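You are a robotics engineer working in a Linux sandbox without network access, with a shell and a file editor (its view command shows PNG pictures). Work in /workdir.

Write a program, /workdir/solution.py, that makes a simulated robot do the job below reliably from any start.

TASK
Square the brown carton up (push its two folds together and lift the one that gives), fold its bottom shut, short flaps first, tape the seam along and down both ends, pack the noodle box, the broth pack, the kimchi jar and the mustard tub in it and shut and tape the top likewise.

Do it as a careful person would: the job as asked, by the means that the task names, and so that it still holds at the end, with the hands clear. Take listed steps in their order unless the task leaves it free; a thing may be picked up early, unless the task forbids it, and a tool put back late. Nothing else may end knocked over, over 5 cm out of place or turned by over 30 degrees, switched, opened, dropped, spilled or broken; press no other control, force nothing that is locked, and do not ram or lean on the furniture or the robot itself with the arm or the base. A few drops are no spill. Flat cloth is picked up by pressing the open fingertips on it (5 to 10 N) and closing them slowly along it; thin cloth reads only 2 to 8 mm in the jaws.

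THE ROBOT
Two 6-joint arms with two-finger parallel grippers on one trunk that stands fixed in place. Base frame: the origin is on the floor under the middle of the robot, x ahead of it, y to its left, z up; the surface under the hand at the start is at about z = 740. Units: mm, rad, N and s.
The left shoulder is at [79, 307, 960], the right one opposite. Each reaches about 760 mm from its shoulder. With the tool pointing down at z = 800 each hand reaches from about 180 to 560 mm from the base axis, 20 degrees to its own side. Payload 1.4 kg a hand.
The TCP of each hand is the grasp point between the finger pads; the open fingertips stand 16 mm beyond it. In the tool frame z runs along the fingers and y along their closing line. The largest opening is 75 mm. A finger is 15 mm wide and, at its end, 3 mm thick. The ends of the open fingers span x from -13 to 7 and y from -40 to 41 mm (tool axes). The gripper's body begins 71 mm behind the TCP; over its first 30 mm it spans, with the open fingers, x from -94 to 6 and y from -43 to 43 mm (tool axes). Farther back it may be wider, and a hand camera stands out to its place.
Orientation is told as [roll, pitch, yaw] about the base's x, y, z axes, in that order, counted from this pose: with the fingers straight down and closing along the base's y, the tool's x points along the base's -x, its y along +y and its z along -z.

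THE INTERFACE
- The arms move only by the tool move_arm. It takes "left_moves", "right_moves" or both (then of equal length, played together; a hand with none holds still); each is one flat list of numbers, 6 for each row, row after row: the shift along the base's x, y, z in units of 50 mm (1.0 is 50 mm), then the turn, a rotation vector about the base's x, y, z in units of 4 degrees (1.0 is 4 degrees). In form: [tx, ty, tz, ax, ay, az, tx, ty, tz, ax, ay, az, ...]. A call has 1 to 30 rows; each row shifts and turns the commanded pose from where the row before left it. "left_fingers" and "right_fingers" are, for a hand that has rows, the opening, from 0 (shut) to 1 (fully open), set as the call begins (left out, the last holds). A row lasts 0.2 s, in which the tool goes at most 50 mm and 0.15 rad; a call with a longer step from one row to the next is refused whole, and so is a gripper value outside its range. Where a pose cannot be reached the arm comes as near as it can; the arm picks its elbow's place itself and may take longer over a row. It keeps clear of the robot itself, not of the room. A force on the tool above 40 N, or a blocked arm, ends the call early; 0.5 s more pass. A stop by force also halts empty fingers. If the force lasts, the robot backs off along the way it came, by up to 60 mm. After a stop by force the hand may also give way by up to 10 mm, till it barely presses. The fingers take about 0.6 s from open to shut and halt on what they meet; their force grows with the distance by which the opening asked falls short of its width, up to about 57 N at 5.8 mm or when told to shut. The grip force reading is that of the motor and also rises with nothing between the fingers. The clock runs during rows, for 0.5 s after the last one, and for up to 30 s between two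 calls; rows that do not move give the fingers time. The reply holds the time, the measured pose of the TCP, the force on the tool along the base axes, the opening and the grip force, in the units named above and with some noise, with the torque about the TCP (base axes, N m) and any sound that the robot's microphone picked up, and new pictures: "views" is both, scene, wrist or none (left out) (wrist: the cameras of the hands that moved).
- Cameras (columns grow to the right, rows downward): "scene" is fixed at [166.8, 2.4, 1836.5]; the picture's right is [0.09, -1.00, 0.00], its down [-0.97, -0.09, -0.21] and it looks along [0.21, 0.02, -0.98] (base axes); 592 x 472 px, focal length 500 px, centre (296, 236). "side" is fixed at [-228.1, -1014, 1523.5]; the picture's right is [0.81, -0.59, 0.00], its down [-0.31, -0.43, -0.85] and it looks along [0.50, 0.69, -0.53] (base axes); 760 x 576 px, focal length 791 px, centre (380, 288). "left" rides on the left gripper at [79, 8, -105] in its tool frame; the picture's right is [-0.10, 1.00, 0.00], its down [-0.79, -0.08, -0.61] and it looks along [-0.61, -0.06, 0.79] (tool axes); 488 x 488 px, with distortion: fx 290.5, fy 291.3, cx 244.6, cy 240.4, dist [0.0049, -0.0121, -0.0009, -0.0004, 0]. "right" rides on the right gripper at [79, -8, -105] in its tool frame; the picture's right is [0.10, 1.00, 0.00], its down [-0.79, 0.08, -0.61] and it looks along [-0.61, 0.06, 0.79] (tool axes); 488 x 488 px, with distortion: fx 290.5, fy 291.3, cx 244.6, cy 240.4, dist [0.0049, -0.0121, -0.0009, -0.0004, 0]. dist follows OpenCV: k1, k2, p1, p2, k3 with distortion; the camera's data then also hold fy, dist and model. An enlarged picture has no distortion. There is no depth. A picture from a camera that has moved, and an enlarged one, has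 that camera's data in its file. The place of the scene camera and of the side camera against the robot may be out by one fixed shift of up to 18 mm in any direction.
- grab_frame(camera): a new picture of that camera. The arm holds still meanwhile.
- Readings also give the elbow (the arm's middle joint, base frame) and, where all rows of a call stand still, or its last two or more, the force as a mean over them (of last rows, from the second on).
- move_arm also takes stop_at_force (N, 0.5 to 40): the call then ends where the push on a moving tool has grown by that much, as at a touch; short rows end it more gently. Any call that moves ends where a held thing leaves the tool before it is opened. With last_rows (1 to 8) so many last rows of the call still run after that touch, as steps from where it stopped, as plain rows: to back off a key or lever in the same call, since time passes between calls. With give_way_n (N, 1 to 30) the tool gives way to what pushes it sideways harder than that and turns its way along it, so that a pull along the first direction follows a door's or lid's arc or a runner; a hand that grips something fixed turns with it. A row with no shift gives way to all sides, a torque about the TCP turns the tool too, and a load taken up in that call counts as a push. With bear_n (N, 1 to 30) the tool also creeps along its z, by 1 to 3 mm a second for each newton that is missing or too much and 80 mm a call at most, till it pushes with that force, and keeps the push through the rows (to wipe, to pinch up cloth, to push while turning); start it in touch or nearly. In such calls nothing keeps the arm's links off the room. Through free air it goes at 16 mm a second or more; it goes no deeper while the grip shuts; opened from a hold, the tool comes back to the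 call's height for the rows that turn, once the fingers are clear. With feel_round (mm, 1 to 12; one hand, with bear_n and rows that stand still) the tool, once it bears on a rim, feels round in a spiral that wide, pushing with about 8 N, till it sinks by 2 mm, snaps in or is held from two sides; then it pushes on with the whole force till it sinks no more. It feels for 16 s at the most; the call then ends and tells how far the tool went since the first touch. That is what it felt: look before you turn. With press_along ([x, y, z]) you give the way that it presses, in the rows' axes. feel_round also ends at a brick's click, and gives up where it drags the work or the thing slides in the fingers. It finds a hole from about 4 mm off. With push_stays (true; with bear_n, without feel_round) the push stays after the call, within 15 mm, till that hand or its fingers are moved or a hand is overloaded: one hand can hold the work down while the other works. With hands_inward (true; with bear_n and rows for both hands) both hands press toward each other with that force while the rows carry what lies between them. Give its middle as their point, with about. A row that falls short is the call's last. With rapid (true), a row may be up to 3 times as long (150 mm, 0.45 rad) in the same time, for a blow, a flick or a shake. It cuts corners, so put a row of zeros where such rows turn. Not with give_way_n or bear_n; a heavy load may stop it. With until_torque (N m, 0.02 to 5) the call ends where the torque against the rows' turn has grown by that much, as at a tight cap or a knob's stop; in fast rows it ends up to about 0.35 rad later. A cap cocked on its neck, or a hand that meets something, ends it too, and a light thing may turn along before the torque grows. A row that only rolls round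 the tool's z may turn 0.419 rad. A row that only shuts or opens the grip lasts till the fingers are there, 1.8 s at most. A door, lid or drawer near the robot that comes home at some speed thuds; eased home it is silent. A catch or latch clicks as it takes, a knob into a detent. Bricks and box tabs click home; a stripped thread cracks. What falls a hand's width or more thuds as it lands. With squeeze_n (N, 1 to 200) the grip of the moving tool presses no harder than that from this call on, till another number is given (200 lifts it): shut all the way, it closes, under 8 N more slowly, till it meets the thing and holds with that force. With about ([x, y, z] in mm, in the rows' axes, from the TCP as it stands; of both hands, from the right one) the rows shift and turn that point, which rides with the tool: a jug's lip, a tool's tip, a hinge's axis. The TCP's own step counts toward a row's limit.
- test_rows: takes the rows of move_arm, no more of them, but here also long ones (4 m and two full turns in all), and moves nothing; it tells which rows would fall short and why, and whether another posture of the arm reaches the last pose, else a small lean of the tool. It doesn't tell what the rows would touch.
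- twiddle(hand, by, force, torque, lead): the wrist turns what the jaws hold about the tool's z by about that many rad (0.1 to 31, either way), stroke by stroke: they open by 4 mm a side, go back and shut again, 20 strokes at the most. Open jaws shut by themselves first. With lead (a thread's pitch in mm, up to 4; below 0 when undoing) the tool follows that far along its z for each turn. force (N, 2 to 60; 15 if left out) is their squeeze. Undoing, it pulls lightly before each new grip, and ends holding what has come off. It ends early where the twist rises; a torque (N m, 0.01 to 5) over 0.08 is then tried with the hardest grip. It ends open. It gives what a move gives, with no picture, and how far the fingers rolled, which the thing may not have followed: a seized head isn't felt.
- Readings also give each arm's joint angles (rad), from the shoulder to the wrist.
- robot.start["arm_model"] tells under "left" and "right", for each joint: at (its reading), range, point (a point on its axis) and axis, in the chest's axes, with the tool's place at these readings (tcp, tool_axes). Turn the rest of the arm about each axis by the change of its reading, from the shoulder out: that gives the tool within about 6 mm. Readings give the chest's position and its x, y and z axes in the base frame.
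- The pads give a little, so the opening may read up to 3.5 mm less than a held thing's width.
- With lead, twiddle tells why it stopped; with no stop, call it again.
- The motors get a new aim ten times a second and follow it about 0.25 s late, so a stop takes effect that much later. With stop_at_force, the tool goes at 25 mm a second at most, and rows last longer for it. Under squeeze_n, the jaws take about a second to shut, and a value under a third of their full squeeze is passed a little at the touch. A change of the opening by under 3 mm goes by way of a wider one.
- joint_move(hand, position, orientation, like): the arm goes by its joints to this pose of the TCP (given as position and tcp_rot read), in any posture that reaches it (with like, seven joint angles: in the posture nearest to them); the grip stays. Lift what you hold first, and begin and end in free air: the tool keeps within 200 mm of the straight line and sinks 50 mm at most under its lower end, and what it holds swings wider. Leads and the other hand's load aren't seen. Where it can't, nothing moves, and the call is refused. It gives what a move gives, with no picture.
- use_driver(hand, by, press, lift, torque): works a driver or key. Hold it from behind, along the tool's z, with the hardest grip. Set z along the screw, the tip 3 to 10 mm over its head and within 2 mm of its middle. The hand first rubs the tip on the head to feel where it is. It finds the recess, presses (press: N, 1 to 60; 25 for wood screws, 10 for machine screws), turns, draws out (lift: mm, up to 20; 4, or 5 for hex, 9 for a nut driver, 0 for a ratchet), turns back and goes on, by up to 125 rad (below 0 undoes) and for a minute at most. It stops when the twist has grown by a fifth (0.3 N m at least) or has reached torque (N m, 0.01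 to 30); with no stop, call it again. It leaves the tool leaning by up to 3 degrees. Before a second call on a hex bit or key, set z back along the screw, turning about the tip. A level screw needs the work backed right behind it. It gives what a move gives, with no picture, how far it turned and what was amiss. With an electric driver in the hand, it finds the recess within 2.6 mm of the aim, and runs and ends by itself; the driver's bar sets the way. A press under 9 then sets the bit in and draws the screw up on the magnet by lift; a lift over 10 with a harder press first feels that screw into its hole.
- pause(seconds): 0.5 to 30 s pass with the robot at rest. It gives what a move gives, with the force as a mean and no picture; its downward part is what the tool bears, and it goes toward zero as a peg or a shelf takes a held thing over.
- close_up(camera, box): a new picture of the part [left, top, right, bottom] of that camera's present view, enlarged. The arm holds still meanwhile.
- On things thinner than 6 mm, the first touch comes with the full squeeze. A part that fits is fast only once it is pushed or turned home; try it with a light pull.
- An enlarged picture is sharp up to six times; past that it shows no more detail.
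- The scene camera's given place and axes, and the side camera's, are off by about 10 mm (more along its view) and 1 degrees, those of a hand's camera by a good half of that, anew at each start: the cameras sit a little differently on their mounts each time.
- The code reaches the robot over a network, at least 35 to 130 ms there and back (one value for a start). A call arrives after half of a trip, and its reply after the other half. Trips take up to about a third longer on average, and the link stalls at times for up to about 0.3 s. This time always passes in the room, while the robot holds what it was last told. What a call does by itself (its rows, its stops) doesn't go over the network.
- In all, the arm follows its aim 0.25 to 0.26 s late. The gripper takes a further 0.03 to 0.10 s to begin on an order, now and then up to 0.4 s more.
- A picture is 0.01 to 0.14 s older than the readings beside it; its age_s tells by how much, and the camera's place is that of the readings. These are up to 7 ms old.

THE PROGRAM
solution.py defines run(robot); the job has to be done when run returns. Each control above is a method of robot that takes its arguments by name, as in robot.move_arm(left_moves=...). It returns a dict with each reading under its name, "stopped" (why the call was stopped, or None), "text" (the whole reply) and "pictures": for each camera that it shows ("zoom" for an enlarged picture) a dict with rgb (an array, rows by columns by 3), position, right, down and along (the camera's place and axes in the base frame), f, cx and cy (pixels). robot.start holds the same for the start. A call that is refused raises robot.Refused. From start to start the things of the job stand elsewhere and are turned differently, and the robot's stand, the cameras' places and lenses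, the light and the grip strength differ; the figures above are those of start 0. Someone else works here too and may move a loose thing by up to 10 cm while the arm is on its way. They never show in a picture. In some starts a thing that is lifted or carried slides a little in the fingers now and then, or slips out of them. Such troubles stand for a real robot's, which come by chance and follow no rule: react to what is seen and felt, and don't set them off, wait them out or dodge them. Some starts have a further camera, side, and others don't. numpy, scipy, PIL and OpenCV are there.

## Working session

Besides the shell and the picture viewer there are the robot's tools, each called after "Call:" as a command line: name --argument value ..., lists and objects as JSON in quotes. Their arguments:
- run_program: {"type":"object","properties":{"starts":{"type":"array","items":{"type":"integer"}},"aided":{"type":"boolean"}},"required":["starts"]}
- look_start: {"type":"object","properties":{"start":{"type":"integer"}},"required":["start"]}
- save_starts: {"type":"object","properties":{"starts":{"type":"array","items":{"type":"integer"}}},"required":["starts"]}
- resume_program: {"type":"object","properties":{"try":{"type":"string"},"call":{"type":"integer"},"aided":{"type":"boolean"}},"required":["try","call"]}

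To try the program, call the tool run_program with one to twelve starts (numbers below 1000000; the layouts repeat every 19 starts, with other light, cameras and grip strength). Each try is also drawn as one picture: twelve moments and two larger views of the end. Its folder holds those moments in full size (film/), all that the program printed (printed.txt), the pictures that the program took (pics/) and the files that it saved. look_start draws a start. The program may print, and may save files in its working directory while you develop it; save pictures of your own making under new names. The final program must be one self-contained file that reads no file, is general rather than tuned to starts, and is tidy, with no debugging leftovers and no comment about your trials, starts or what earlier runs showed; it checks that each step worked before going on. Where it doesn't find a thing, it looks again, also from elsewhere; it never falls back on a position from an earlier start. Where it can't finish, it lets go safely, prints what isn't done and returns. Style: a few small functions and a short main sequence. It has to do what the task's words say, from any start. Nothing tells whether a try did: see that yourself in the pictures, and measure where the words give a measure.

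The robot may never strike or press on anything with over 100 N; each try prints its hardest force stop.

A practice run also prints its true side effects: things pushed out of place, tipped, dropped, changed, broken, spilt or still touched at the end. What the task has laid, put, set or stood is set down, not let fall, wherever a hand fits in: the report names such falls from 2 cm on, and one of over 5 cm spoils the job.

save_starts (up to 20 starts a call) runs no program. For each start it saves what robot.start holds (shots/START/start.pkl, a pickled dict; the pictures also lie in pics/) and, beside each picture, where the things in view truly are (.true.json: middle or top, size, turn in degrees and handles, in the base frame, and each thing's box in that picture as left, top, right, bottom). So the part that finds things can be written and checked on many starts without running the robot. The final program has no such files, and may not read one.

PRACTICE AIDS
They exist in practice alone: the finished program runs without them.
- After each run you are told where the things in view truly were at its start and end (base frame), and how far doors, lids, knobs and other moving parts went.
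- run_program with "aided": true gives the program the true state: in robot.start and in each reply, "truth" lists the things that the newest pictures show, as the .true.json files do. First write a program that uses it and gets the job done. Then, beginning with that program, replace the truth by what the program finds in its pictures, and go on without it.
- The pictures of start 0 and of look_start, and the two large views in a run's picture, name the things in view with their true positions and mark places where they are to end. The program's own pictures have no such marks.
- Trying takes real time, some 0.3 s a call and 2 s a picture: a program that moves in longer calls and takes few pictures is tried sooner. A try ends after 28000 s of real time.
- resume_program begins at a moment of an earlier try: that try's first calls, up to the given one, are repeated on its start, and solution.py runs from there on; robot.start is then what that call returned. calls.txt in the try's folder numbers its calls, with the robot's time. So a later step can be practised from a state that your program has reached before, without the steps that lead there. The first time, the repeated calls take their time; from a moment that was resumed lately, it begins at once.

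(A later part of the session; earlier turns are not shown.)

```bash
cd /workdir && cat src/vision.py src/scene.py
```

```text
# ---------------------------------------------------------------- seeing

class Shape:
    """How a thing looks: its convex parts, the turn after which they look the same, its own colour and
    that colour's share of it, and the colours inside and outside its outline."""

    def __init__(self, parts, period, colour, share, inside='thing', outside='table'):
        self.parts, self.period, self.colour, self.share = parts, period, colour, share
        self.inside, self.outside = inside, outside
        self.size = np.ptp(np.vstack(parts), axis=0)


class View:
    """A picture with its camera, sorted by colour."""

    def __init__(self, picture, shift=ZERO):
        self.origin = picture['position'] + shift
        self.axes = np.column_stack([picture[k] for k in ('right', 'down', 'along')])
        self.lens = np.array([[picture['f'], 0, picture['cx']], [0, picture.get('fy', picture['f']), picture['cy']], Z])
        rgb = picture['rgb']
        if picture.get('dist') is not None:
            rgb = cv2.undistort(rgb, self.lens, np.array(picture['dist'], float))
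        r, g, b = np.log(cv2.GaussianBlur(rgb.astype(np.float32), (0, 0), 0.7) + 12).transpose(2, 0, 1)
        green, warm, light = g - (r + b) / 2, (r - b) / 2, (r + g + b) / 3
        white = (abs(green) < 0.04) & (abs(warm) < 0.12) & (light > 4)
        if white.mean() > 0.003:
            warm = warm - np.median(warm[white])
        table = (green > 0.1) & (abs(warm) < 0.1)
        light = light - (np.median(light[table]) if table.mean() > 0.01 else np.percentile(light, 70))
        table = (green - warm > np.interp(light, (-1, 0, 0.3), (0.1, 0.075, 0.04))) & (green + warm > 0.03) & (abs(warm) < 0.15)
        dark = (light < -0.35) & ~table & (abs(warm) < 0.13) & (green > -0.1)
        red = (green < -0.12) & (warm > 0.15)
        brown = (warm > 0.12) & (green > -0.06) & (green < 0.16) & ~table
        grey = (light < 0.1) & ~table & (abs(warm) < 0.1) & (green > -0.1)
        masks = {'table': table, 'dark': dark, 'light': ~dark, 'thing': ~table & ~dark, 'grey': grey, 'not grey': ~grey,
                 'red': red, 'not red': ~red & ~dark, 'brown': brown, 'not brown': ~brown,
                 'pale': (light > -0.1) & ~table & (abs(warm - 0.03) < 0.12) & (green > -0.05),
                 'tape': (warm > 0.25) & (green > 0.08) & (green < 0.62 * warm),
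                 'blue': warm < -0.17, 'yellow': (green > 0.16) & (warm > 0.2), 'lightness': light}
        self.masks = {name: mask.astype(np.float32) for name, mask in masks.items()}

    def project(self, P):
        seen = (P - self.origin) @ self.axes @ self.lens.T
        return seen[..., :2] / np.maximum(seen[..., 2:], 1)

    def sample(self, mask, pixels):
        return cv2.remap(self.masks[mask], pixels.astype(np.float32), None, cv2.INTER_LINEAR)

    def outline(self, parts):
        """Points along the common outline of convex parts, and the way out at each in the picture."""
        points, normals, hulls = [], [], []
        for part in parts:
            pixels = self.project(part).astype(np.float32)
            hull = cv2.convexHull(pixels, returnPoints=False).ravel()
            hulls.append(pixels[hull])
            for i, j in zip(hull, np.roll(hull, -1)):
                step = pixels[j] - pixels[i]
                count = int(np.clip(norm(step) / 3, 1, 60))
                points += [part[i] + (part[j] - part[i]) * (k + 0.5) / count for k in range(count)]
                normals += [unit((step[1], -step[0]))] * count
        points, normals = np.array(points), np.array(normals)
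        outer = [all(cv2.pointPolygonTest(hull, tuple(pixel), False) < 0 for hull in hulls) for pixel in self.project(points) + 3 * normals]
        return points[outer], normals[outer]

    def ignore(self, decoys):
        """Leave out pixels that are brown without the carton; count glare between card, and all that card encloses, as carton."""
        card = np.maximum(self.masks['brown'], self.masks['tape']) * ~decoys
        faces = cv2.morphologyEx(card, cv2.MORPH_OPEN, np.ones((15, 15)))
        card = np.maximum(card, cv2.morphologyEx(faces, cv2.MORPH_CLOSE, np.ones((35, 35))) * (1 - self.masks['table']) * self.masks['light'])
        card = binary_fill_holes(cv2.morphologyEx(card, cv2.MORPH_CLOSE, np.ones((5, 5)))) | decoys
        self.masks['brown'], self.masks['not brown'] = (card & ~decoys).astype(np.float32), (~card).astype(np.float32)

    def edges(self, pixels, normals, reach, inside, outside):
        """How far out from each pixel the inside gives way to the outside, and whether it does."""
        steps = np.arange(-reach - 4, reach + 4.1, 0.5)
        lines = pixels[:, None] + steps[:, None] * normals[:, None]
        inner, outer = (uniform_filter1d(self.sample(mask, lines), 5) for mask in (inside, outside))
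        score = inner[:, :-12] * outer[:, 12:] * (1 - 0.25 * abs(steps[6:-6]) / reach)
        best = steps[6:-6][score.argmax(1)]
        weight = score ** 4 * (abs(steps[6:-6] - best[:, None]) < 4) + 1e-9
        return weight @ steps[6:-6] / weight.sum(1), score.max(1) > 0.5

    def slide(self, points, normals, offsets, mask, step):
        """The offset that puts most points of an outline on the border of a mask, and their share."""
        pixels = self.project(points + offsets[:, None])
        shares = (self.sample(mask, pixels - step * normals) * (1 - self.sample(mask, pixels + step * normals))).mean(1)
        return offsets[shares.argmax()], shares.max()

    def fit(self, parts, origin, axes, spread, reach, inside, outside):
        """Shift and turn a model till its outline lies on edges; spread: how far (mm, degrees) it may be off.
        Gives its origin, its axes and the share of its outline that was found."""
        def posed(points, x):
            return origin + x[:3] + (points - origin) @ Rotation.from_rotvec(x[3:] * RAD).as_matrix().T

        parts, x = [origin + part @ axes.T for part in parts], np.zeros(6)
        pixel = norm(origin - self.origin) / self.lens[0, 0]
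        for share in (1, 1, 0.6, 0.4, 0.25, 0.15, 0.1):
            points, normals = self.outline([posed(part, x) for part in parts])
            pixels = self.project(points)
            width = max(3.0, round(share * reach / pixel))
            gaps, found = self.edges(pixels, normals, width, inside, outside)
            points = origin + (points - origin - x[:3]) @ Rotation.from_rotvec(x[3:] * RAD).as_matrix()
            slopes = np.column_stack([((self.project(posed(points, x + d)) - pixels) * normals).sum(1) for d in np.eye(6)])
            step, prior = np.zeros(6), np.diag(30 / np.square(spread))
            for _ in range(4):
                weights = found / (1 + np.square((gaps - slopes @ step) / (0.4 * width)))
                step = np.linalg.solve(slopes.T * weights @ slopes + prior, slopes.T @ (weights * gaps) - prior @ x)
            x = x + step
        visible = np.mean(sum(self.sample(mask, pixels[:, None]) for mask in (inside, outside)) > 0.5)
        support = np.mean(found & (abs(gaps - slopes @ step) < max(1.5, 2.5 / pixel))) / max(visible, 0.75)
        return origin + x[:3], Rotation.from_rotvec(x[3:] * RAD).as_matrix() @ axes, support

    def guesses(self, shape, near, radius):
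        """The likeliest places of a shape within a radius, with their scores, from a map of the picture at its height."""
        cell = max(3.0, shape.size[:2].min() / 25)
        extent = int(np.linalg.norm(np.vstack(shape.parts)[:, :2], axis=1).max() / cell) + 6
        span = np.arange(-int(radius / cell) - extent, int(radius / cell) + extent + 1) * cell
        grid = np.stack(np.broadcast_arrays(near[0] + span, near[1] + span[:, None], TABLE + 0.7 * shape.size[2]), -1)
        maps = [self.sample(name, self.project(grid)) for name in (shape.colour, shape.inside, shape.outside)]
        azimuths, scores = np.arange(0, shape.period, 10), []
        for azimuth in azimuths:
            body = np.zeros((2 * extent + 1,) * 2, np.float32)
            for part in shape.parts:
                corners = np.round((part @ turn(Z, azimuth).T)[:, :2] / cell + extent).astype(np.int32)
                cv2.fillConvexPoly(body, cv2.convexHull(corners), 1)
            rim = cv2.dilate(body, np.ones((9, 9))) - cv2.dilate(body, np.ones((3, 3)))
            colour, filled, free = (cv2.filter2D(m, -1, kernel / kernel.sum()) for m, kernel in zip(maps, (body, body, rim)))
            scores.append(np.minimum(colour / shape.share, 1) * filled ** 2 * (0.2 + free))
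        best, guesses = np.max(scores, 0) * (np.hypot(span, span[:, None]) <= radius), []
        while best.max() > 0.15 and len(guesses) < 3:
            i, j = np.unravel_index(best.argmax(), best.shape)
            guesses.append((Frame(*grid[i, j, :2], azimuths[np.argmax([s[i, j] for s in scores])]), float(best[i, j])))
            cv2.circle(best, (int(j), int(i)), extent // 2, 0, -1)
        return guesses

    def match(self, shape, guess, depth, tilt):
        """The place near a guess where a shape fits, and the share of its outline found there."""
        spread, top = vec(30, 30, depth, tilt, tilt, 15), shape.size[2]
        origin, axes, support = self.fit(shape.parts, guess.origin, guess.axes, spread, 12 + top / 8, shape.inside, shape.outside)
        x, y, z = origin + top * (axes[:, 2] - Z)
        return Frame(x, y, azimuth_of(axes[:, 0]), z), support

    def misfit(self, shape, place):
        """How wide (pixels) the border is, on average, in which a shape at a place and the picture differ."""
        body = np.zeros_like(self.masks[shape.inside])
        for part in shape.parts:
            cv2.fillConvexPoly(body, cv2.convexHull(np.round(16 * self.project(place.world(part))).astype(np.int32)), 1, shift=4)
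        round_it = cv2.dilate(body, np.ones((61, 61))) - body
        return (body * self.masks[shape.outside] + round_it * self.masks[shape.inside]).sum() / (4 * np.sqrt(body.sum() + 1))

    def find(self, shape, near, radius, depth=1, tilt=0.01):
        """Where a shape stands, or None; depth and tilt: how far the table may seem out of place."""
        guesses = self.guesses(shape, near.origin, radius)
        guesses += [(guess.moved(by=near.azimuth - guess.azimuth), score) for guess, score in guesses[:1] if shape.period > 1]
        matches = [(*self.match(shape, guess, depth, tilt), score) for guess, score in guesses]
        frame, support, _ = max(matches, key=lambda m: m[1] * m[2], default=(None, 0, 0))
        return frame.facing(near.azimuth, shape.period) if support > 0.3 else None


LONG, SHORT, WALL, FLAP, CARD = 220.0, 150.0, 112.0, 75.0, 3.5
OUTER_LONG, OUTER_SHORT = LONG + 2 * CARD, SHORT + 2 * CARD
UPRIGHT, UPTURNED = WALL + CARD, WALL + FLAP


def sheared(parts, way, angles):
    """One state of the carton: its shapes when it is out of square by these angles."""
    return [Shape([part + np.outer(part @ way, X) * np.tan(deg * RAD) for part in parts], 180, 'brown', 0.8, 'brown', 'not brown')
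            for deg in angles]


def lying(height):
    """The carton on its side; height: from its far end to the hinges of the flaps at its near end."""
    return sheared([block(OUTER_LONG, height + FLAP, OUTER_SHORT)], -Z, (-3, 1, 5, 10))


def standing(height):
    return sheared([block(OUTER_LONG, OUTER_SHORT, height)], Y, (-3, 0, 3, 6, 9, 13))


def folded(height, *angles):
    """The carton with its short flaps in and its far and near long flap bent in by these angles."""
    flaps = [np.array([(a, side * (OUTER_SHORT / 2 - r * sin(deg)), height + r * cos(deg))
                       for a in (-OUTER_LONG / 2, OUTER_LONG / 2) for r in (0, FLAP)]) for side, deg in zip((-1, 1), angles)]
    return sheared([block(OUTER_LONG, OUTER_SHORT, height), *flaps], Y, (-3, 2, 7))


def finger(side, width):
    """The end of a finger, in the tool's frame."""
    ends = ((5, 17, 2.5), (-7, 17, 2.5), (5, -10, 7.5), (-31, -10, 7.5), (5, -24, 12.5), (-44, -24, 12.5))
    return np.array([(x, side * (width / 2 + y), z) for x, z, thick in ends for y in (0, thick)])


FLAT, = sheared([block(365, 261, 9)], Z, [0])
GROCERIES = {'noodle box': Shape([block(150, 48, 34)], 180, 'pale', 0.6),
             'broth pack': Shape([block(56, 40, 64)], 180, 'blue', 0.5),
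             'kimchi jar': Shape([drum(54, 60)], 1, 'red', 0.15),
             'mustard tub': Shape([drum(46, 40)], 1, 'yellow', 0.15)}
GUN = Shape([block(129, 21, 26, vec(7.5, 0, 16)), drum(72, 1, vec(130, 26, 54))], 360, 'red', 0.7, 'red', 'not red')
DROOP = vec(9, -8, 0)  # how far the tips of level hands hang back from their readings
PLATFORM = Zone(Frame(10, 0), 300, 860, 120)
MAP = np.stack(np.broadcast_arrays(np.arange(0, 900, 5.0)[:, None], np.arange(-750, 650, 5.0), TABLE), -1)


def fingertip_offset(view, poses):
    """How far from these poses of the shut hands a picture shows their fingertips."""
    tips = np.vstack([finger(-1, 0), finger(1, 0)])
    rough, _ = view.slide(*view.outline([p + tips @ R.T for p, R in poses]), grid(48, 48, 3), 'grey', 2)
    fits = [view.fit([tips], p + rough, R, vec(15, 15, 0.01, 0.01, 0.01, 3), 12, 'grey', 'not grey') for p, R in poses]
    offsets = [seen - p for (seen, _, support), (p, _) in zip(fits, poses) if support > 0.4]
    check(offsets, 'the fingertips are not in sight')
    return np.mean(offsets, 0)


class Scene:
    """What the cameras have shown: the groceries still on the table, the carton, and where there is bare table."""

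    def __init__(self, rig):
        self.rig, self.shift, self.error, self.view = rig, ZERO, ZERO, None
        self.things = dict.fromkeys(GROCERIES)
        self.carton, self.state, self.shape = Frame(400, -200, 90), [FLAT], FLAT
        self.bare = np.zeros(MAP.shape[:2], bool)
        self.leaflet = self.edge = self.station = self.decoys = self.room = self.gun = None

    def look(self):
        """A new picture from the scene camera, with the arms out of the way."""
        self.rig.park()
        self.view = View(self.rig.picture('scene'), self.shift)
        if self.decoys is not None:
            self.view.ignore(self.decoys)

    def close_view(self, hand):
        """A picture from a hand's camera, which is placed by where it shows the open fingers."""
        view, p = View(self.rig.picture(hand.side)), hand.where(TCP)
        fingers = [finger(side, hand.width) - 8 * Z for side in (-1, 1)]
        seen, _, support = view.fit(fingers, p - hand.axes @ hand.mount, hand.axes, vec(12, 12, 12, 0.01, 0.01, 0.01), 14, 'dark', 'light')
        if support > 0.48:
            hand.mount = (p - seen) @ hand.axes
        view.origin = view.origin + hand.axes @ hand.mount
        return view

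    def search(self, hand, shape, places):
        """Look for a thing from above each of these places with a hand's camera."""
        for place in places:
            out = hand.outward(place.origin)
            P = SHOULDER[hand.side] + out * min((place.origin - SHOULDER[hand.side]) @ out - 40, 380)
            hand.go(*hand.route(P, aim(place.origin - P, -out), P[2]), jaws=OPENING)
            found = self.close_view(hand).find(shape, place, 200, 25, 3)
            if found:
                return Frame(*found.origin[:2], found.azimuth)
        return None

    def match_carton(self, state):
        """How badly the scene picture fits the carton in a state; and the shape and place that fit best."""
        def fitted(shape, guess):
            found, _ = self.view.match(shape, guess, 1, 0.01)
            return self.view.misfit(shape, found), shape, Frame(*found.origin[:2], found.azimuth)

        fits, azimuth = [fitted(state[0], self.carton)], self.carton.azimuth
        if fits[0][0] > 3:
            guesses = [guess.facing(azimuth) for guess, _ in self.view.guesses(state[0], self.carton.origin, 200)]
            guesses += [guess.moved(by=azimuth - guess.azimuth) for guess in guesses[:1]]
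            fits += [fitted(state[0], guess) for guess in guesses if abs(guess.azimuth - azimuth) < 65]
        place = min(fits, key=lambda fit: fit[0])[2]
        return min((fitted(shape, place) for shape in state), key=lambda fit: fit[0])

    def find_carton(self, likely=None, *others):
        """Look for the carton in its last state, or in a likely one unless another fits clearly better."""
        states = [likely or self.state, *others]
        for _ in range(2):
            self.look()
            fits = [self.match_carton(state) for state in states]
            best = int(np.argmin([fit[0] + 0.5 * (k > 0) for k, fit in enumerate(fits)]))
            if fits[best][0] < 8.5:
                self.state, (_, self.shape, self.carton) = states[best], fits[best]
                self.find_groceries()
                return self.carton
        raise Failed('the carton is not in any shape that it should have')

    def is_shut(self):
        """Whether the last picture shows the carton's top as one even face, without a dark gap."""
        light = self.view.sample('lightness', self.view.project(self.carton.moved(z=self.shape.size[2]).world(grid(90, 50, 10))[None]))
        return np.ptp(np.percentile(light, (3, 97))) < 0.8

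    def find_inside(self, shape, place):
        """Where near a place a thing stands in the carton, by the far edges of its top; or None."""
        def fitted(by):
            points, normals = self.view.outline([place.moved(by=by).world(shape.parts[0])])
            top = points[:, 2] > place.origin[2] + shape.size[2] - 1
            return self.view.slide(points[top], normals[top], grid(36, 24, 1.5) @ self.carton.axes.T, shape.colour, 1.2)

        offset, share = max(map(fitted, (0, -3, 3, -6, 6)), key=lambda fit: fit[1])
        return place.origin + offset if share > 0.3 else None

    def find_groceries(self):
        """Note where the scene picture shows groceries and bare table; a hidden thing keeps its last place, an unmoved one its azimuth."""
        self.bare |= self.view.sample('table', self.view.project(MAP)) > 0.5
        for name, last in self.things.items():
            found = self.view.find(GROCERIES[name], last or Frame(430, 130), 150 if last else 330)
            if found and (name != 'noodle box' or self.leaflet.local(found.origin)[0] < 60):
                self.things[name] = Frame(*found.origin[:2], (last if last and last.distance(found) < 18 else found).azimuth)
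                self.mark_bare(GROCERIES[name], self.things[name])
        self.room = 5 * distance_transform_edt(self.bare)

    def mark_bare(self, shape, place):
        self.bare |= np.all(abs(place.local(MAP))[..., :2] < shape.size[:2] / 2 + 6, -1)

    def room_at(self, points):
        """How far these points are from the table's edge and from things that are no part of the job."""
        cells = np.round((points - MAP[0, 0])[:, :2] / 5).astype(int)
        return self.room[tuple(np.clip(cells, 0, np.array(self.bare.shape) - 1).T)].min()

    def place_camera(self):
        """Correct the scene camera's height by the flat carton's size, and its place by where it shows the fingertips."""
        self.look()
        flat = self.view.find(FLAT, self.carton, 300, depth=40)
        check(flat, 'the flat carton is not in sight')
        self.shift = self.shift + (TABLE - flat.origin[2]) * Z

        def profile(hand, height):
            P = vec(max(flat.origin[0], 380), flat.origin[1] + 25 + 75 * hand.sign, height)
            out = hand.outward(P)
            return hand.pose(P, aim(slant(out, 68), hand.sign * np.cross(Z, out)))

        self.rig.gather(profile, [940], 0, 0)
        self.rig.both(profile, [860])
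        view = View(self.rig.picture('scene'), self.shift)
        poses = [(hand.where(TCP), hand.axes) for hand in self.rig.hands]
        self.rig.both(profile, [940])
        self.shift = self.shift - fingertip_offset(view, poses) - DROOP

    def find_decoys(self):
        """Note what else than the flat carton looks brown."""
        brown = np.maximum(self.view.masks['brown'], self.view.masks['tape'])
        corners = self.view.project(self.carton.world(block(*FLAT.size + (20, 20, 0))))
        cv2.fillConvexPoly(brown, cv2.convexHull(corners.astype(np.int32)), 0)
        self.decoys = cv2.dilate(cv2.morphologyEx(brown, cv2.MORPH_OPEN, np.ones((2, 2))), np.ones((5, 5))) > 0

    def find_limits(self):
        """Find the foot of the leaflet behind the flat carton, and the table's near edge."""
        x, y, _ = self.carton.origin
        pixels, xs, ys = self.view.project(MAP), MAP[:, 0, 0], MAP[0, :, 1]
        table = self.view.sample('table', pixels)
        ended = (uniform_filter1d(table + self.view.sample('brown', pixels), 3, axis=0) < 0.3) & (xs > x + 100)[:, None]
        right, left = (np.median(xs[ended.argmax(0)][abs(ys - y - side) < 60]) - 5 for side in (-100, 50))
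        self.leaflet = Frame((left + right) / 2, y - 25, np.clip(azimuth_of((150, right - left)), -9, 9))
        beside = (table > 0.5) & (abs(ys - y) < 400)
        self.edge = self.leaflet.moved(np.percentile(self.leaflet.local(MAP[beside])[:, 0], 0.5))
```

```bash
cd /workdir && cat src/goods.py
```

```text
# ---------------------------------------------------------------- handling the groceries

def filled(*parts):
    """The corners of convex parts and points between them."""
    return np.unique(np.vstack([(part + (part[:, None] - part) * k / 3).reshape(-1, 3) for part in parts for k in (0, 1)]), axis=0)


HAND_BODY = filled(block(102, 86, 23, vec(-47, 0, -85)), block(34, 50, 34, vec(80, 0, -139)), block(70, 70, 100, vec(-44, 0, -230)))
OPEN_FINGERS = np.vstack([filled(finger(side, OPENING)[1::2]) for side in (-1, 1)] + [block(101, 124, 10, vec(-45, 0, -62))])
OPEN_HAND = np.vstack([HAND_BODY, OPEN_FINGERS])
GRIP_DEPTH, SQUEEZE, CARRY_HEIGHT, RIM = 19, 18, 875, TABLE + UPRIGHT + FLAP

# Where each thing goes: toward the robot from the carton's middle, the height of what it stands on, how far it may
# be off along the carton for the short flaps to pass, and the azimuth of the hand's camera. Then the fingertips' way in,
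# along the carton and above the table: the hand is nearly as long as the carton, so each of its ends enters by a sidestep.
Berth = namedtuple('Berth', 'across floor play camera way')
PACKING = {'noodle box': Berth(-20, 8, 28, -90, [(0, 155), (-16, 135), (-16, 105), (14, 98), (14, 58), (0, 55)]),
           'broth pack': Berth(-20, 42, 9, -90, [(0, 180), (-16, 145), (-16, 110), (0, 108)]),
           'kimchi jar': Berth(45, 4, 13, 180, [(0, 180), (0, 93)]),
           'mustard tub': Berth(44, 64, 7, 180, [(0, 160), (0, 120)])}


def footprint(name, place):
    length, width, _ = GROCERIES[name].size
    if GROCERIES[name].period == 1:
        return place.world(np.vstack([drum(length * k / 2, 0)[::2] for k in range(3)]))
    return place.world(np.array([(a, b, 0) for a in np.linspace(-0.5, 0.5, 11) * length for b in np.linspace(-0.5, 0.5, 4) * width]))


def obstacles(scene, but):
    """The carton, the robot's platform and the groceries other than one."""
    zones = [PLATFORM, Zone(scene.carton, *scene.shape.size)]
    for name, place in scene.things.items():
        if name != but and place:
            length, width, height = GROCERIES[name].size
            round_one = GROCERIES[name].period == 1
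            zones.append(Zone(place, 0, 0, height, width / 2) if round_one else Zone(place, length, width, height))
    return zones


def grasps(name, leans=(0,), rolls=(0,)):
    """Ways to grip a thing from above, each as its awkwardness, the fingertips' place and the tool's axes in its frame."""
    length, _, height = GROCERIES[name].size
    step = 20 if GROCERIES[name].period == 1 else 180 if length > OPENING else 90
    return [(lean / 10 + abs(roll) / 2, (height - GRIP_DEPTH - lean / 5) * Z,
             turn(Z, azimuth) @ turn(Y, -lean) @ turn(X, roll) @ DOWN)
            for lean, roll, azimuth in product(leans, rolls, range(0, 360, step))]


def effort(scene, hand, zones, place, grasp, margin=0):
    """How awkward a grasp is at a place, by its lean and by what the hand comes near; infinite where it cannot be made."""
    awkward, P, R = grasp[0], place.world(grasp[1]), place.axes @ grasp[2]
    if not hand.reaches(P, R, margin=margin):
        return np.inf
    points = P + (OPEN_HAND - TIP) @ R.T
    gap = min(points[:, 2].min() - TABLE, *[zone.gap(points) - margin for zone in zones])
    behind = (scene.leaflet.local(points) @ vec(1, 0, -0.45)).max()
    return np.inf if gap < 3 else awkward + max(15 - gap, 0) / 2 + np.clip(behind + margin + 15, 0, 50) / 5


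def packing_grasp(scene, name, place, margin=0):
    """The best upright grasp of the right hand that suits the thing's place in the carton, or None."""
    zones, choices = obstacles(scene, name), grasps(name)[1::2] if name == 'broth pack' else grasps(name)
    costs = [effort(scene, scene.rig.right, zones, place, grasp, margin) for grasp in choices]
    return choices[np.argmin(costs)] if min(costs) < 6 else None


def plan_move(scene, name, drawback):
    """A grasp of the left hand, and the best free place to which it can bring a thing with it."""
    hand, start, zones = scene.rig.left, scene.things[name], obstacles(scene, name)
    picks = [(effort(scene, hand, zones, start, grasp), grasp) for grasp in grasps(name, range(0, 51, 10), (0, -10, 10))]
    picks = sorted((pick for pick in picks if pick[0] < np.inf), key=lambda pick: pick[0])[:12]
    check(picks, 'the %s cannot be gripped where it stands' % name)
    best = (np.inf, None, None)
    spots = sorted(product(range(200, 640, 12), range(-60, 420, 12)), key=lambda spot: start.distance(Frame(*spot)))
    for spot, by in product(spots, sorted(range(-90, 91, 15), key=abs)):
        place = Frame(*spot, start.azimuth + by)
        way = start.distance(place) / 60 + abs(by) / 60 + max(norm(place.origin[:2] - SHOULDER['left'][:2]) - 440, 0) / 20
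        if way + picks[0][0] >= best[0]:
            continue
        points = footprint(name, place)
        room = min(scene.room_at(points), min(zone.gap(points) for zone in zones) - 6)
        way += drawback(place) + max(24 - room, 0) / 2 if room > 9 else np.inf
        for cost, grasp in picks:
            if way + cost < best[0]:
                cost += way + effort(scene, hand, zones, place, grasp) - grasp[0]
                best = min(best, (cost, grasp, place), key=lambda plan: plan[0])
    check(best[1], 'there is no room for the %s' % name)
    return best[1:]


def locate(scene, name):
    """Where a thing stands; if the scene camera has not seen it, the left hand goes looking."""
    if scene.things[name] is None:
        places = [Frame(x, scene.carton.origin[1] + y) for y in (260, 430) for x in (380, 560, 260)]
        scene.things[name] = scene.search(scene.rig.left, GROCERIES[name], places)
        check(scene.things[name], 'the %s is not in sight' % name)
    return scene.things[name]


def pick_up(scene, hand, name, grasp, height):
    """Close in on a thing by the hand's camera and grip it; gives how high the table is by that hand's readings."""
    shape, place = GROCERIES[name], scene.things[name]

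    def behind(distance):
        R = place.axes @ grasp[2]
        P = place.world(grasp[1]) - distance * R[:, 2]
        return P, hand.leaned(P, R)

    hand.go(*hand.route(*behind(70), height), jaws=OPENING)
    for radius, leeway, distances in ((130, 35, (70, 32)), (30, 15, (32, 0))):
        seen = scene.close_view(hand).find(shape, place, radius, 20, 3)
        scene.things[name] = seen and Frame(*seen.origin[:2], seen.azimuth)
        check(seen and seen.distance(place) < leeway and abs(seen.azimuth - place.azimuth) < 20, 'the %s is not where it was' % name)
        place = Frame(*seen.origin[:2], seen.azimuth, np.clip(seen.origin[2], TABLE - 1, TABLE + 10))
        hand.go(*[hand.pose(*behind(distance)) for distance in distances], speed=90)
    hand.grip(0, rows=7, squeeze_n=SQUEEZE)
    width = shape.size[np.argmax(abs(grasp[2][:2, 1]))]
    check(abs(hand.width - width) < 7, 'the fingers missed the %s' % name)
    hand.holds, hand.source = name, behind(0)
    return place.origin[2]


def let_go(hand, drop, highest=np.inf):
    """Lower what a hand holds till it stands, which it should within a drop, and open the jaws a little."""
    check(hand.width > 25, 'the %s slipped out of the fingers' % hand.holds)
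    check(hand.lower(drop, 4)[2] < highest, 'the %s would not go down to its place' % hand.holds)
    hand.grip(hand.width + 10, rows=3)
    hand.holds = None


def put_back(hand):
    """Set what a hand holds down where it was picked up."""
    P, R = hand.source
    hand.go(*hand.route(P + 12 * Z, R, max(hand.where()[2], RIM + 80)), speed=120)
    let_go(hand, 40)


def move_aside(scene, name, drawback):
    hand = scene.rig.left
    locate(scene, name)
    grasp, place = plan_move(scene, name, drawback)
    table = pick_up(scene, hand, name, grasp, CARRY_HEIGHT)
    P, R = place.world(grasp[1]) + (table - TABLE + 12) * Z, place.axes @ grasp[2]
    hand.go(*hand.route(P, R, P[2] + 70), speed=150)
    let_go(hand, 40)
    scene.things[name] = place
    hand.leave(-45 * R[:, 2], speed=100)
    hand.go(*hand.rise(CARRY_HEIGHT))
    scene.find_carton()


def clear(scene, zones, keep=(), within=0):
    """Move the groceries that stand in or close to these zones, if possible to where they will not be in the way again."""
    def gap(name, place, zones):
        return min(zone.gap(footprint(name, place)) for zone in zones)

    def drawback(place):
        return np.inf if gap(name, place, zones + [turning_zone(scene)]) < 10 else 4 * (gap(name, place, [handover_zone(scene)]) < 10)

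    for name in sorted(scene.things, key=lambda name: -locate(scene, name).origin[1]):
        if name not in keep and gap(name, scene.things[name], zones) <= within:
            persist(scene, move_aside, name, drawback)


def turning_zone(scene):
    return Zone(scene.station, 0, 0, margin=165)


def handover_zone(scene, margin=0):
    return Zone(scene.station.moved(205, 50), 90, 170, margin=margin)


def bring_near(scene, name):
    """Have the left hand bring a thing to where the right one can grip it for packing."""
    def drawback(place):
        if place.origin[1] > 200 or not packing_grasp(scene, name, place):
            return np.inf
        return next((8 - margin for margin in (8, 4) if packing_grasp(scene, name, place, margin)), 10)

    for margin in (0, 30, 60):
        try:
            plan_move(scene, name, drawback)
            break
        except Failed:
            clear(scene, [handover_zone(scene, margin)], keep=[name])
    move_aside(scene, name, drawback)


def find_packed(scene, name):
    berth = PACKING[name]
    return scene.find_inside(GROCERIES[name], scene.carton.moved(0, berth.across, berth.floor, 90 * (name == 'broth pack')))


def stow(scene, name, R, foot, table, error):
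    """Lower a thing to its berth, allowing for an error of the hand's readings; gives where these put it."""
    hand, berth = scene.rig.right, PACKING[name]
    way = [scene.carton.at(along, berth.across, table - TABLE + z) - error for along, z in berth.way]
    way = [P for P in way[:-1] if P[2] < hand.where()[2] + 15] + way[-1:]
    hand.go(*[hand.pose(P, hand.leaned(P, R)) for P in way], speed=80)
    standing = table + berth.floor + (foot - TIP)[2]
    let_go(hand, hand.where()[2] - standing + 25, standing + 24)
    scene.things.pop(name, None)
    left_at = hand.where(foot)
    hand.go(*hand.rise(RIM + 35), speed=120)
    scene.find_carton()
    return left_at


def take_again(hand, name, P, R, foot):
    """Grip a thing in the carton where the hand left it, and lift it a little."""
    hand.go(*hand.route(P + 30 * Z, R, RIM + 15, foot), jaws=hand.width + 5)
    hand.go(hand.pose(P + 3 * Z, R, point=foot), speed=60)
    hand.grip(0, rows=7, squeeze_n=SQUEEZE)
    hand.holds, hand.source = name, (hand.where(), R)
    hand.shift(20 * Z, speed=60)


def pack(scene, name):
    """Put a thing into the carton with the right hand, look where it came to stand, and set that right."""
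    if name not in scene.things or (scene.things[name] is None and find_packed(scene, name) is not None):
        scene.things.pop(name, None)
        return
    turn_to(scene, UPRIGHT, 90, 9, leeway=4)
    for _ in range(2):
        if not packing_grasp(scene, name, locate(scene, name)):
            bring_near(scene, name)
    hand, box, berth = scene.rig.right, scene.carton, PACKING[name]
    grasp = packing_grasp(scene, name, scene.things[name])
    check(grasp, 'the right hand cannot grip the %s' % name)
    table, error = pick_up(scene, hand, name, grasp, RIM + 35), scene.error
    R, foot = aim(-Z, turn(Z, box.azimuth + berth.camera - 90) @ X), TIP + grasp[1][2] * Z
    hand.go(*hand.route(box.at(0, berth.across / 2, UPRIGHT + 45) - error, R, RIM + 25, foot), speed=150)
    for tries_left in (2, 1, 0):
        left_at, seen = stow(scene, name, R, foot, table, error), find_packed(scene, name)
        if seen is None:
            return
        error = (seen - left_at) * (1, 1, 0)
        if abs(scene.carton.local(seen)[0]) < berth.play or not tries_left:
            break
        take_again(hand, name, left_at, R, foot)
    if berth.floor < 10:
        scene.error = error
```

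```bash
cd /workdir && cat src/carton.py src/main.py
```

```text
# ---------------------------------------------------------------- making the carton

def choose_station(scene):
    """Where the carton is to stand: between the table's edge and the leaflet, clear of the gun, and within both arms' reach."""
    def x_of(line):
        return line.origin[0] + (line.origin[1] + 150) * line.along[1]

    x = max(x_of(scene.edge) + 125, np.clip(x_of(scene.leaflet) - 150, 370, 400))
    reach = SHOULDER['left'][1] - np.sqrt(580 ** 2 - (x - SHOULDER['left'][0]) ** 2)
    scene.station = Frame(x, max(reach, scene.carton.origin[1] - 20, scene.gun.home.world(Gun.ROLL)[1] + 260), 90)


def drag(scene, goal):
    """Slide the flat carton to a goal, with a fingertip of each hand pressing on it."""
    rig, flat = scene.rig, scene.carton
    spots = {hand: vec(125 * hand.sign, np.clip((flat.at(125 * hand.sign)[0] - 340) / -flat.across[0], -105, 0), 9)
             for hand in rig.hands}

    def on_card(hand, share, lift, pull=0):
        P, ahead = (flat.toward(goal, k).world(spots[hand]) + lift * Z for k in (share, share + 0.1))
        R = hand.leaned(P, aim(slant(hand.outward(P), 15 * (hand.sign > 0)), -hand.outward(P)))
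        return hand.pose(P, R, pull * unit(ahead - P))

    rig.gather(on_card, (0, 130), 0, 0)
    rig.both(on_card, (0, 16))
    rig.both(on_card, *[(0, 16)] * 14, *[(k / 6, 16, 3.5) for k in range(7)], (1, 16), speed=75, bear_n=6, press_along=DOWNWARD)
    rig.play({hand: [(hand.p + 40 * Z, hand.R)] for hand in rig.hands})
    for hand in rig.hands:
        hand.sync()
    rig.both(on_card, (1, 130))
    scene.carton = goal


def lay_ready(scene):
    """Make room round the flat carton and lay it straight before the station."""
    x, y, _ = scene.station.origin
    goal = Frame(x, max(scene.carton.origin[1], y - 105, scene.gun.home.world(Gun.ROLL)[1] + 322), 90)
    for _ in range(4):
        flat = scene.carton
        left, near, _ = goal.local(flat.origin)
        ready = -14 < left < 28 and abs(near) < 24 and abs(flat.azimuth - 90) < 6
        end = flat if ready else goal
        fold, swept = end.moved(FLAT.size[0] / 2), [Zone(flat.toward(end, k / 3), *FLAT.size[:2], margin=15) for k in range(4)]
        opened = [Zone(fold.moved(b=-25), 150, 190), Zone(fold.moved(-sidestep(scene, end)), 210, 290), turning_zone(scene)]
        clear(scene, swept + opened, within=0 if ready else 8)
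        if ready:
            return scene.carton
        drag(scene, goal.moved(4))
        scene.find_carton()
    raise Failed('the flat carton would not slide into place')


def sidestep(scene, flat):
    """How far the carton is pulled to the right while it opens."""
    return np.clip(flat.origin[1] + SHORT / 2 - scene.station.origin[1], 0, 90)


def opening(hand, fold, R, side, deg, squeeze, down=0, ahead=0):
    """The aim that holds the carton's right fold, which lay at fold, opened by an angle."""
    P = fold + SHORT * ((cos(2) - cos(deg)) * side + (sin(deg) - sin(2)) * Z)
    diagonal = unit((LONG + SHORT * cos(deg)) * side - SHORT * sin(deg) * Z)
    return hand.pose(P, R, squeeze * diagonal - down * Z + ahead * side)


def pry(hand, post, table, R, side):
    """Push the right fold toward the post and lift it till it gives; gives where it lay.
    Pushed too low, the carton rises shut; too high, the finger slips over the fold."""
    def advance(*angles, speed=40):
        hand.go(*[opening(hand, fold, R, side, deg, np.interp(deg, (20, 40), (22, 7))) for deg in angles], speed=speed)
        return (hand.where() - fold) @ side

    height, step, last = 9.0, 2.2, 0
    for _ in range(6):
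        hand.settle(table + height * Z, R)
        while (post - hand.where()) @ side > 392:
            hand.touch(((post - hand.where()) @ side - 345) * side, 3)
        fold = hand.where()
        held = (post - fold) @ side > 355 and advance(2) < 32 and advance(4, 7, 12, 20, speed=20) < 50
        if held and advance(25, 30, 35, 40, 45) > 46:
            return fold
        table = table + ((post - table) @ side - 402) * side
        if held:
            advance(35, 25, 15, 8, 2)
        else:
            hand.go(hand.pose(hand.where() + 20 * Z, R), hand.pose(table + 45 * Z, R), speed=100)
        way = 1 if held else -1
        step /= 2 if way == -last else 1
        height, last = height + way * step, way
    raise Failed('neither fold would give')


def square_up(scene):
    """The left hand stands as a post at one fold; the right one pushes the other fold against it and lifts it."""
    flat, rig = lay_ready(scene), scene.rig
    left, right, side = rig.left, rig.right, flat.along
    axes = {hand: aim(-0.3 * flat.across - 0.38 * hand.sign * side - 0.85 * Z, flat.across) for hand in rig.hands}

    def beside(hand, height):
        return hand.pose(flat.at(hand.sign * (FLAT.size[0] / 2 + 17), 0, height), axes[hand])

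    def opened(*how):
        return opening(right, fold, axes[right], side, *how)

    rig.gather(beside, [150], 4, 0)
    rig.both(beside, [24])
    table = right.lower(40, 5)
    right.leave(20 * Z)
    left.lower(40, 5)
    post = left.lower(15, 15, push_stays=True)
    check(max(table[2], post[2]) < TABLE + 14, 'the fingers did not meet the table')
    fold = pry(right, post, table, axes[right], side)
    right.go(*[opened(deg, 7) for deg in range(50, 71, 5)], speed=60)
    left.leave(20 * Z)
    step = -sidestep(scene, flat) * side
    rig.play({hand: [(hand.p + step, hand.R)] for hand in rig.hands}, speed=60)
    fold = fold + step
    right.go(*[opened(deg, 5, (deg - 70) * 0.4) for deg in range(75, 91, 5)], speed=60)
    left.leave(25 * side + 40 * Z)
    left.shift(100 * side + 120 * Z)
    right.go(*[opened(deg, 0, np.interp(deg, (90, 140), (8, 4)), np.interp(deg, (90, 140), (2.5, 0))) for deg in range(95, 146, 5)], speed=60)
    rig.pause(8)
    right.go(*[opened(deg, 0, np.interp(deg, (90, 135), (0, 5))) for deg in range(140, 89, -5)], speed=60)
    right.leave(60 * Z - 30 * side)
    scene.carton = Frame(*(fold + (SHORT + LONG / 2) * side)[:2], flat.azimuth)


def stand_up(scene, height):
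    """Pinch the lying carton's upper near flap and stand the carton on its far end, at the station."""
    clear(scene, [turning_zone(scene)])
    hand, tube, half = scene.rig.left, scene.carton, (height + FLAP) / 2
    first, last = tube.origin + half * X, scene.station.origin - OUTER_SHORT / 2 * X

    def axes(pitch):
        ahead = turn(Y, pitch) @ X
        return aim(ahead - Y, ahead + Y)

    def tipped(share, body, pitch, lift):
        hinge = first + share * (last - first) + turn(Y, body) @ vec(-height, 0, 155) + lift * Z
        return hand.pose(hinge - 52 * turn(Y, pitch) @ X + 45 * Y, axes(pitch), point=TCP)

    P, back = tube.at(45, half, 155) + turn(Y, 45) @ vec(20, 0, 26), -60 * axes(45)[:, 2]
    hand.go(*hand.route(P + back, axes(45), P[2] + 70, TCP), jaws=OPENING)
    hand.go(hand.pose(P, axes(45), point=TCP), speed=100)
    hand.go(tipped(0, 8, 45, 0), jaws=0, speed=70, squeeze_n=200)
    hand.go(tipped(0.36, 20, 45, 8), tipped(0.7, 35, 48, 20), tipped(1, 55, 68, 20), speed=120)
    hand.go(tipped(1, 60, 72, 0), tipped(1, 70, 78, -1), tipped(1, 80, 81, -1), tipped(1, 90, 84, 0), speed=70)
    hand.grip(38)
    hand.leave(-70 * hand.R[:, 2])
    hand.go(*hand.rise(TABLE + height + FLAP + 30))
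    scene.carton = scene.station


def fold_short_flaps(scene, height):
    """Each hand bends a short flap far past level and holds it there, so that it springs back to about level."""
    rig, top = scene.rig, scene.carton.moved(z=height)

    def on_flap(hand, deg, r=56):
        out = hand.sign * top.along
        normal = cos(deg) * out + sin(deg) * Z
        P = top.at(hand.sign * (LONG / 2 - r * sin(deg)), 0, r * cos(deg) - CARD) + 8 * normal
        z = slant(-out, np.interp(deg, (0, 90, 135, 160), (42, 40, 30, 18)), -top.across, np.interp(deg, (-25, 40), (12, 3)))
        return hand.pose(P, aim(z, out), -np.interp(deg, (-5, 15), (0, 3)) * normal)

    rig.gather(on_flap, (-30, 115), 49, 49)
    rig.both(on_flap, (-30, 62), *[[deg] for deg in (0, 20, 40, 65, 90, 110, 130, 145, 156)], speed=80)
    rig.pause(8)
    depth = max(top.local(hand.where())[2] for hand in rig.hands)
    rig.both(on_flap, [145], [130], [110], [90], [45], (10, 110), (-20, 130), speed=120)
    check(depth < -35, 'a short flap would not go in')
    scene.find_carton(folded(height, 0, 0))


def fold_long_flaps(scene, height):
    """Each hand in turn bends a long flap down to level, so that it stays leaning in, while the other backs the carton up."""
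    turn_to(scene, height, 90, 6, leeway=6)
    rig, top = scene.rig, scene.carton.moved(z=height)
    steps = (-7, 56), (0, 56, 3), (15, 55, 6), (42, 50, 6), (48, 30, 6), (46, 8, 7)

    def on_flap(hand, inward, above, force=0, away=0):
        out, deg = -hand.sign * top.across, azimuth_of((abs(above), max(inward + 7, 0)))
        P = top.at(z=above) + (SHORT / 2 - inward) * out + away * (top.along if hand.sign > 0 else Z / 3)
        if hand.sign > 0:
            z = slant(-top.along, np.interp(deg, (0, 90), (64, 50)), out, np.interp(deg, (0, 60), (3, -10)))
        else:
            z = slant(-out, np.interp(deg, (0, 60), (38 if above > 0 else 32, 50)))
        return hand.pose(P, aim(z, top.across), -force * (cos(deg) * out + sin(deg) * Z))

    rig.gather(on_flap, (-35, 70, 0, 150), 0, OPENING)
    for hand, other, low, aside in ((rig.right, rig.left, 16, 30), (rig.left, rig.right, -18, 0)):
        rig.play({hand: [on_flap(hand, -30, 56)], other: [on_flap(other, -25, z, 0, aside) for z in (56, low)]}, speed=150)
        rig.play({hand: [on_flap(hand, *step) for step in steps],
                  other: [on_flap(other, -7, low, force, aside) for force in (0, 3, 4.5, 3, 1, 0)]}, speed=60)
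        rig.pause(3)
        reached = top.local(hand.where())[2]
        rig.play({hand: [on_flap(hand, *step) for step in ((40, 30, 2), (25, 55), (5, 80), (-25, 80))],
                  other: [on_flap(other, -25, z, 0, aside) for z in (low, 56, 80)]}, speed=120)
        check(reached < 22, 'a long flap would not go down')
    rig.both(on_flap, (-10, 110, 0, 100))
    found = scene.find_carton(folded(height, 49, 49), folded(height, 0, 49), folded(height, 49, 0))
    check(abs(top.local(found.origin)[1]) < 35, 'a long flap would not give')


def swivel(scene, height, goal, force):
    """Squeeze the carton's ends between the fingertips and turn it on the table to a goal."""
    clear(scene, [turning_zone(scene)])
    rig, start = scene.rig, scene.carton

    def at_end(hand, share, gap, push=0, z=-25):
        box = start.toward(goal, share)
        lean, ahead = (31, 15) if hand.sign > 0 else np.array([25, 22]) + (box.azimuth - 90) / 55 * vec(-7.5, 30)
        fingers = slant(-hand.sign * box.along, lean, -box.across, ahead)
        R = turn(fingers, 25 * (hand.sign > 0)) @ aim(fingers, box.across)
        return hand.pose(box.at(hand.sign * (116 + gap), 0, height + z), R, -hand.sign * push * box.along)

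    rig.gather(at_end, (0, 45, 0, 90), 0, 0)
    rig.squeeze(at_end, [0], [[k / 6] for k in range(1, 7)], force, 90)
    rig.both(at_end, (1, 45, 0, 90))
    scene.carton = goal


def turn_to(scene, height, azimuth, force, leeway=0):
    """Bring the carton onto the station at an azimuth; each new try allows a little more."""
    goal = scene.station.moved(by=azimuth - 90)
    for k in range(leeway, leeway + 5):
        off = azimuth - scene.carton.azimuth
        if scene.carton.distance(goal) < 18 + 3 * k and abs(off) < 3.5 + k:
            return
        if k < leeway + 4:
            attempt(scene, swivel, height, goal.moved(by=np.clip(off, -2, 2)), force)
            scene.find_carton()
    raise Failed('the carton would not turn')


def lay_down(scene):
    """Lift the carton by two fingertips near its near wall, so that it swings onto its far wall, and set it down."""
    turn_to(scene, UPTURNED, 91, 6)
    rig, box = scene.rig, scene.carton

    def pivot(hand, share, across, z, pitch, gap, push):
        place = box.toward(scene.station, share)
        ahead = cos(pitch) * -place.across - sin(pitch) * Z
        fingers = cos(36) * ahead - hand.sign * sin(36) * place.along
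        R = turn(fingers, -25 * hand.sign) @ aim(fingers, np.cross(place.along, ahead))
        return hand.pose(place.at(hand.sign * (116 + gap), across, z), R, -hand.sign * push * place.along)

    rig.gather(pivot, (0, 36, 250, 55, 45, 0), 0, 0)
    steps = [(0, 33, 163, 64), (0.5, 27, 194, 78), (1, 20, 182, 88), (1, 18, 152, 88), (1, 0, 136, 95), (1, -22, 116, 100)]
    rig.squeeze(pivot, (0, 36, 134, 55), steps, 6, 80)
    rig.both(pivot, (1, -22, 250, 75, 50, 0))
    scene.carton = scene.station.moved(b=15)


def turn_over(scene):
    """Lay the carton on its side and stand it on its taped bottom, as far as the camera shows that to be needed."""
    on_side, on_end = lying(UPRIGHT), standing(UPRIGHT + FLAP)
    for _ in range(2 * TRIES + 1):
        if scene.state is on_side:
            attempt(scene, stand_up, UPRIGHT)
            scene.find_carton(on_end, on_side)
        elif scene.is_shut():
            attempt(scene, lay_down)
            scene.find_carton(on_side, on_end)
        else:
            return
    raise Failed('the carton would not turn over')


# ---------------------------------------------------------------- the job

TRIES = 5


def back_off(scene):
    """After a mishap: set down what is still held, and take the hands up and away."""
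    scene.rig.pause(1)
    for hand in scene.rig.hands:
        if hand.holds and hand.width > 15:
            put_back(hand) if hand.holds in GROCERIES else scene.gun.put_down()
        elif hand.holds in scene.things:
            scene.things[hand.holds] = None
        hand.holds, hand.weight = None, 0
        if not hand.parked:
            hand.relax()
            hand.grip(max(hand.width + 12, 30))
            hand.leave(-45 * hand.axes[:, 2], speed=100)
            hand.go(*hand.rise(TABLE + scene.shape.size[2] + 60))
    scene.rig.park()


def attempt(scene, step, *args):
    """Do a step; after a mishap, back off and give False."""
    try:
        step(scene, *args)
        return True
    except (Failed, scene.rig.robot.Refused) as mishap:
        print('Mishap:', mishap)
        back_off(scene)
        return False


def persist(scene, step, *args):
    """Do a step that checks itself; if it fails, look again and repeat it."""
    for _ in range(TRIES):
        if attempt(scene, step, *args):
            return
        if scene.station:
            scene.find_carton()
    raise Failed('it failed %d times' % TRIES)


def change(scene, after, step, *args):
    """Do a step till the carton is seen in the state that it should leave it in."""
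    before = scene.state
    for _ in range(TRIES):
        scene.find_carton(*((after, before) if attempt(scene, step, *args) else (before, after)))
        if scene.state is after:
            return
    raise Failed('the carton stayed as it was')


def survey(scene):
    """Place the scene camera, and find the carton, the groceries, the table's limits and the tape gun."""
    scene.place_camera()
    scene.look()
    flat = scene.view.find(FLAT, scene.carton, 300)
    check(flat, 'the flat carton is not in sight')
    scene.carton = Frame(*flat.origin[:2], flat.azimuth)
    scene.find_limits()
    scene.find_decoys()
    scene.mark_bare(FLAT, scene.carton)
    scene.find_groceries()
    scene.gun = Gun(scene)
    choose_station(scene)


JOB = [('find the things', persist, survey),
       ('square the carton up', change, lying(UPTURNED), square_up),
       ('stand it bottom up', change, standing(UPTURNED + FLAP), stand_up, UPTURNED),
       ('fold the short bottom flaps', persist, fold_short_flaps, UPTURNED),
       ('fold the long bottom flaps', persist, fold_long_flaps, UPTURNED),
       ('tape the bottom', persist, tape, UPTURNED, 6),
       ('turn the carton over', turn_over),
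       *[('pack the ' + name, persist, pack, name) for name in PACKING],
       ('fold the short top flaps', persist, fold_short_flaps, UPRIGHT),
       ('fold the long top flaps', persist, fold_long_flaps, UPRIGHT),
       ('tape the top', persist, tape, UPRIGHT, 9),
       ('put the tape gun back', persist, put_gun_back)]


def run(robot):
    scene = Scene(Rig(robot))
    for k, (_, driver, *step) in enumerate(JOB):
        try:
            driver(scene, *step)
        except (Failed, robot.Refused) as mishap:
            print('Stopped, as %s. Not done: %s.' % (mishap, ', '.join(words for words, *_ in JOB[k:])))
            attempt(scene, back_off)
            return
```

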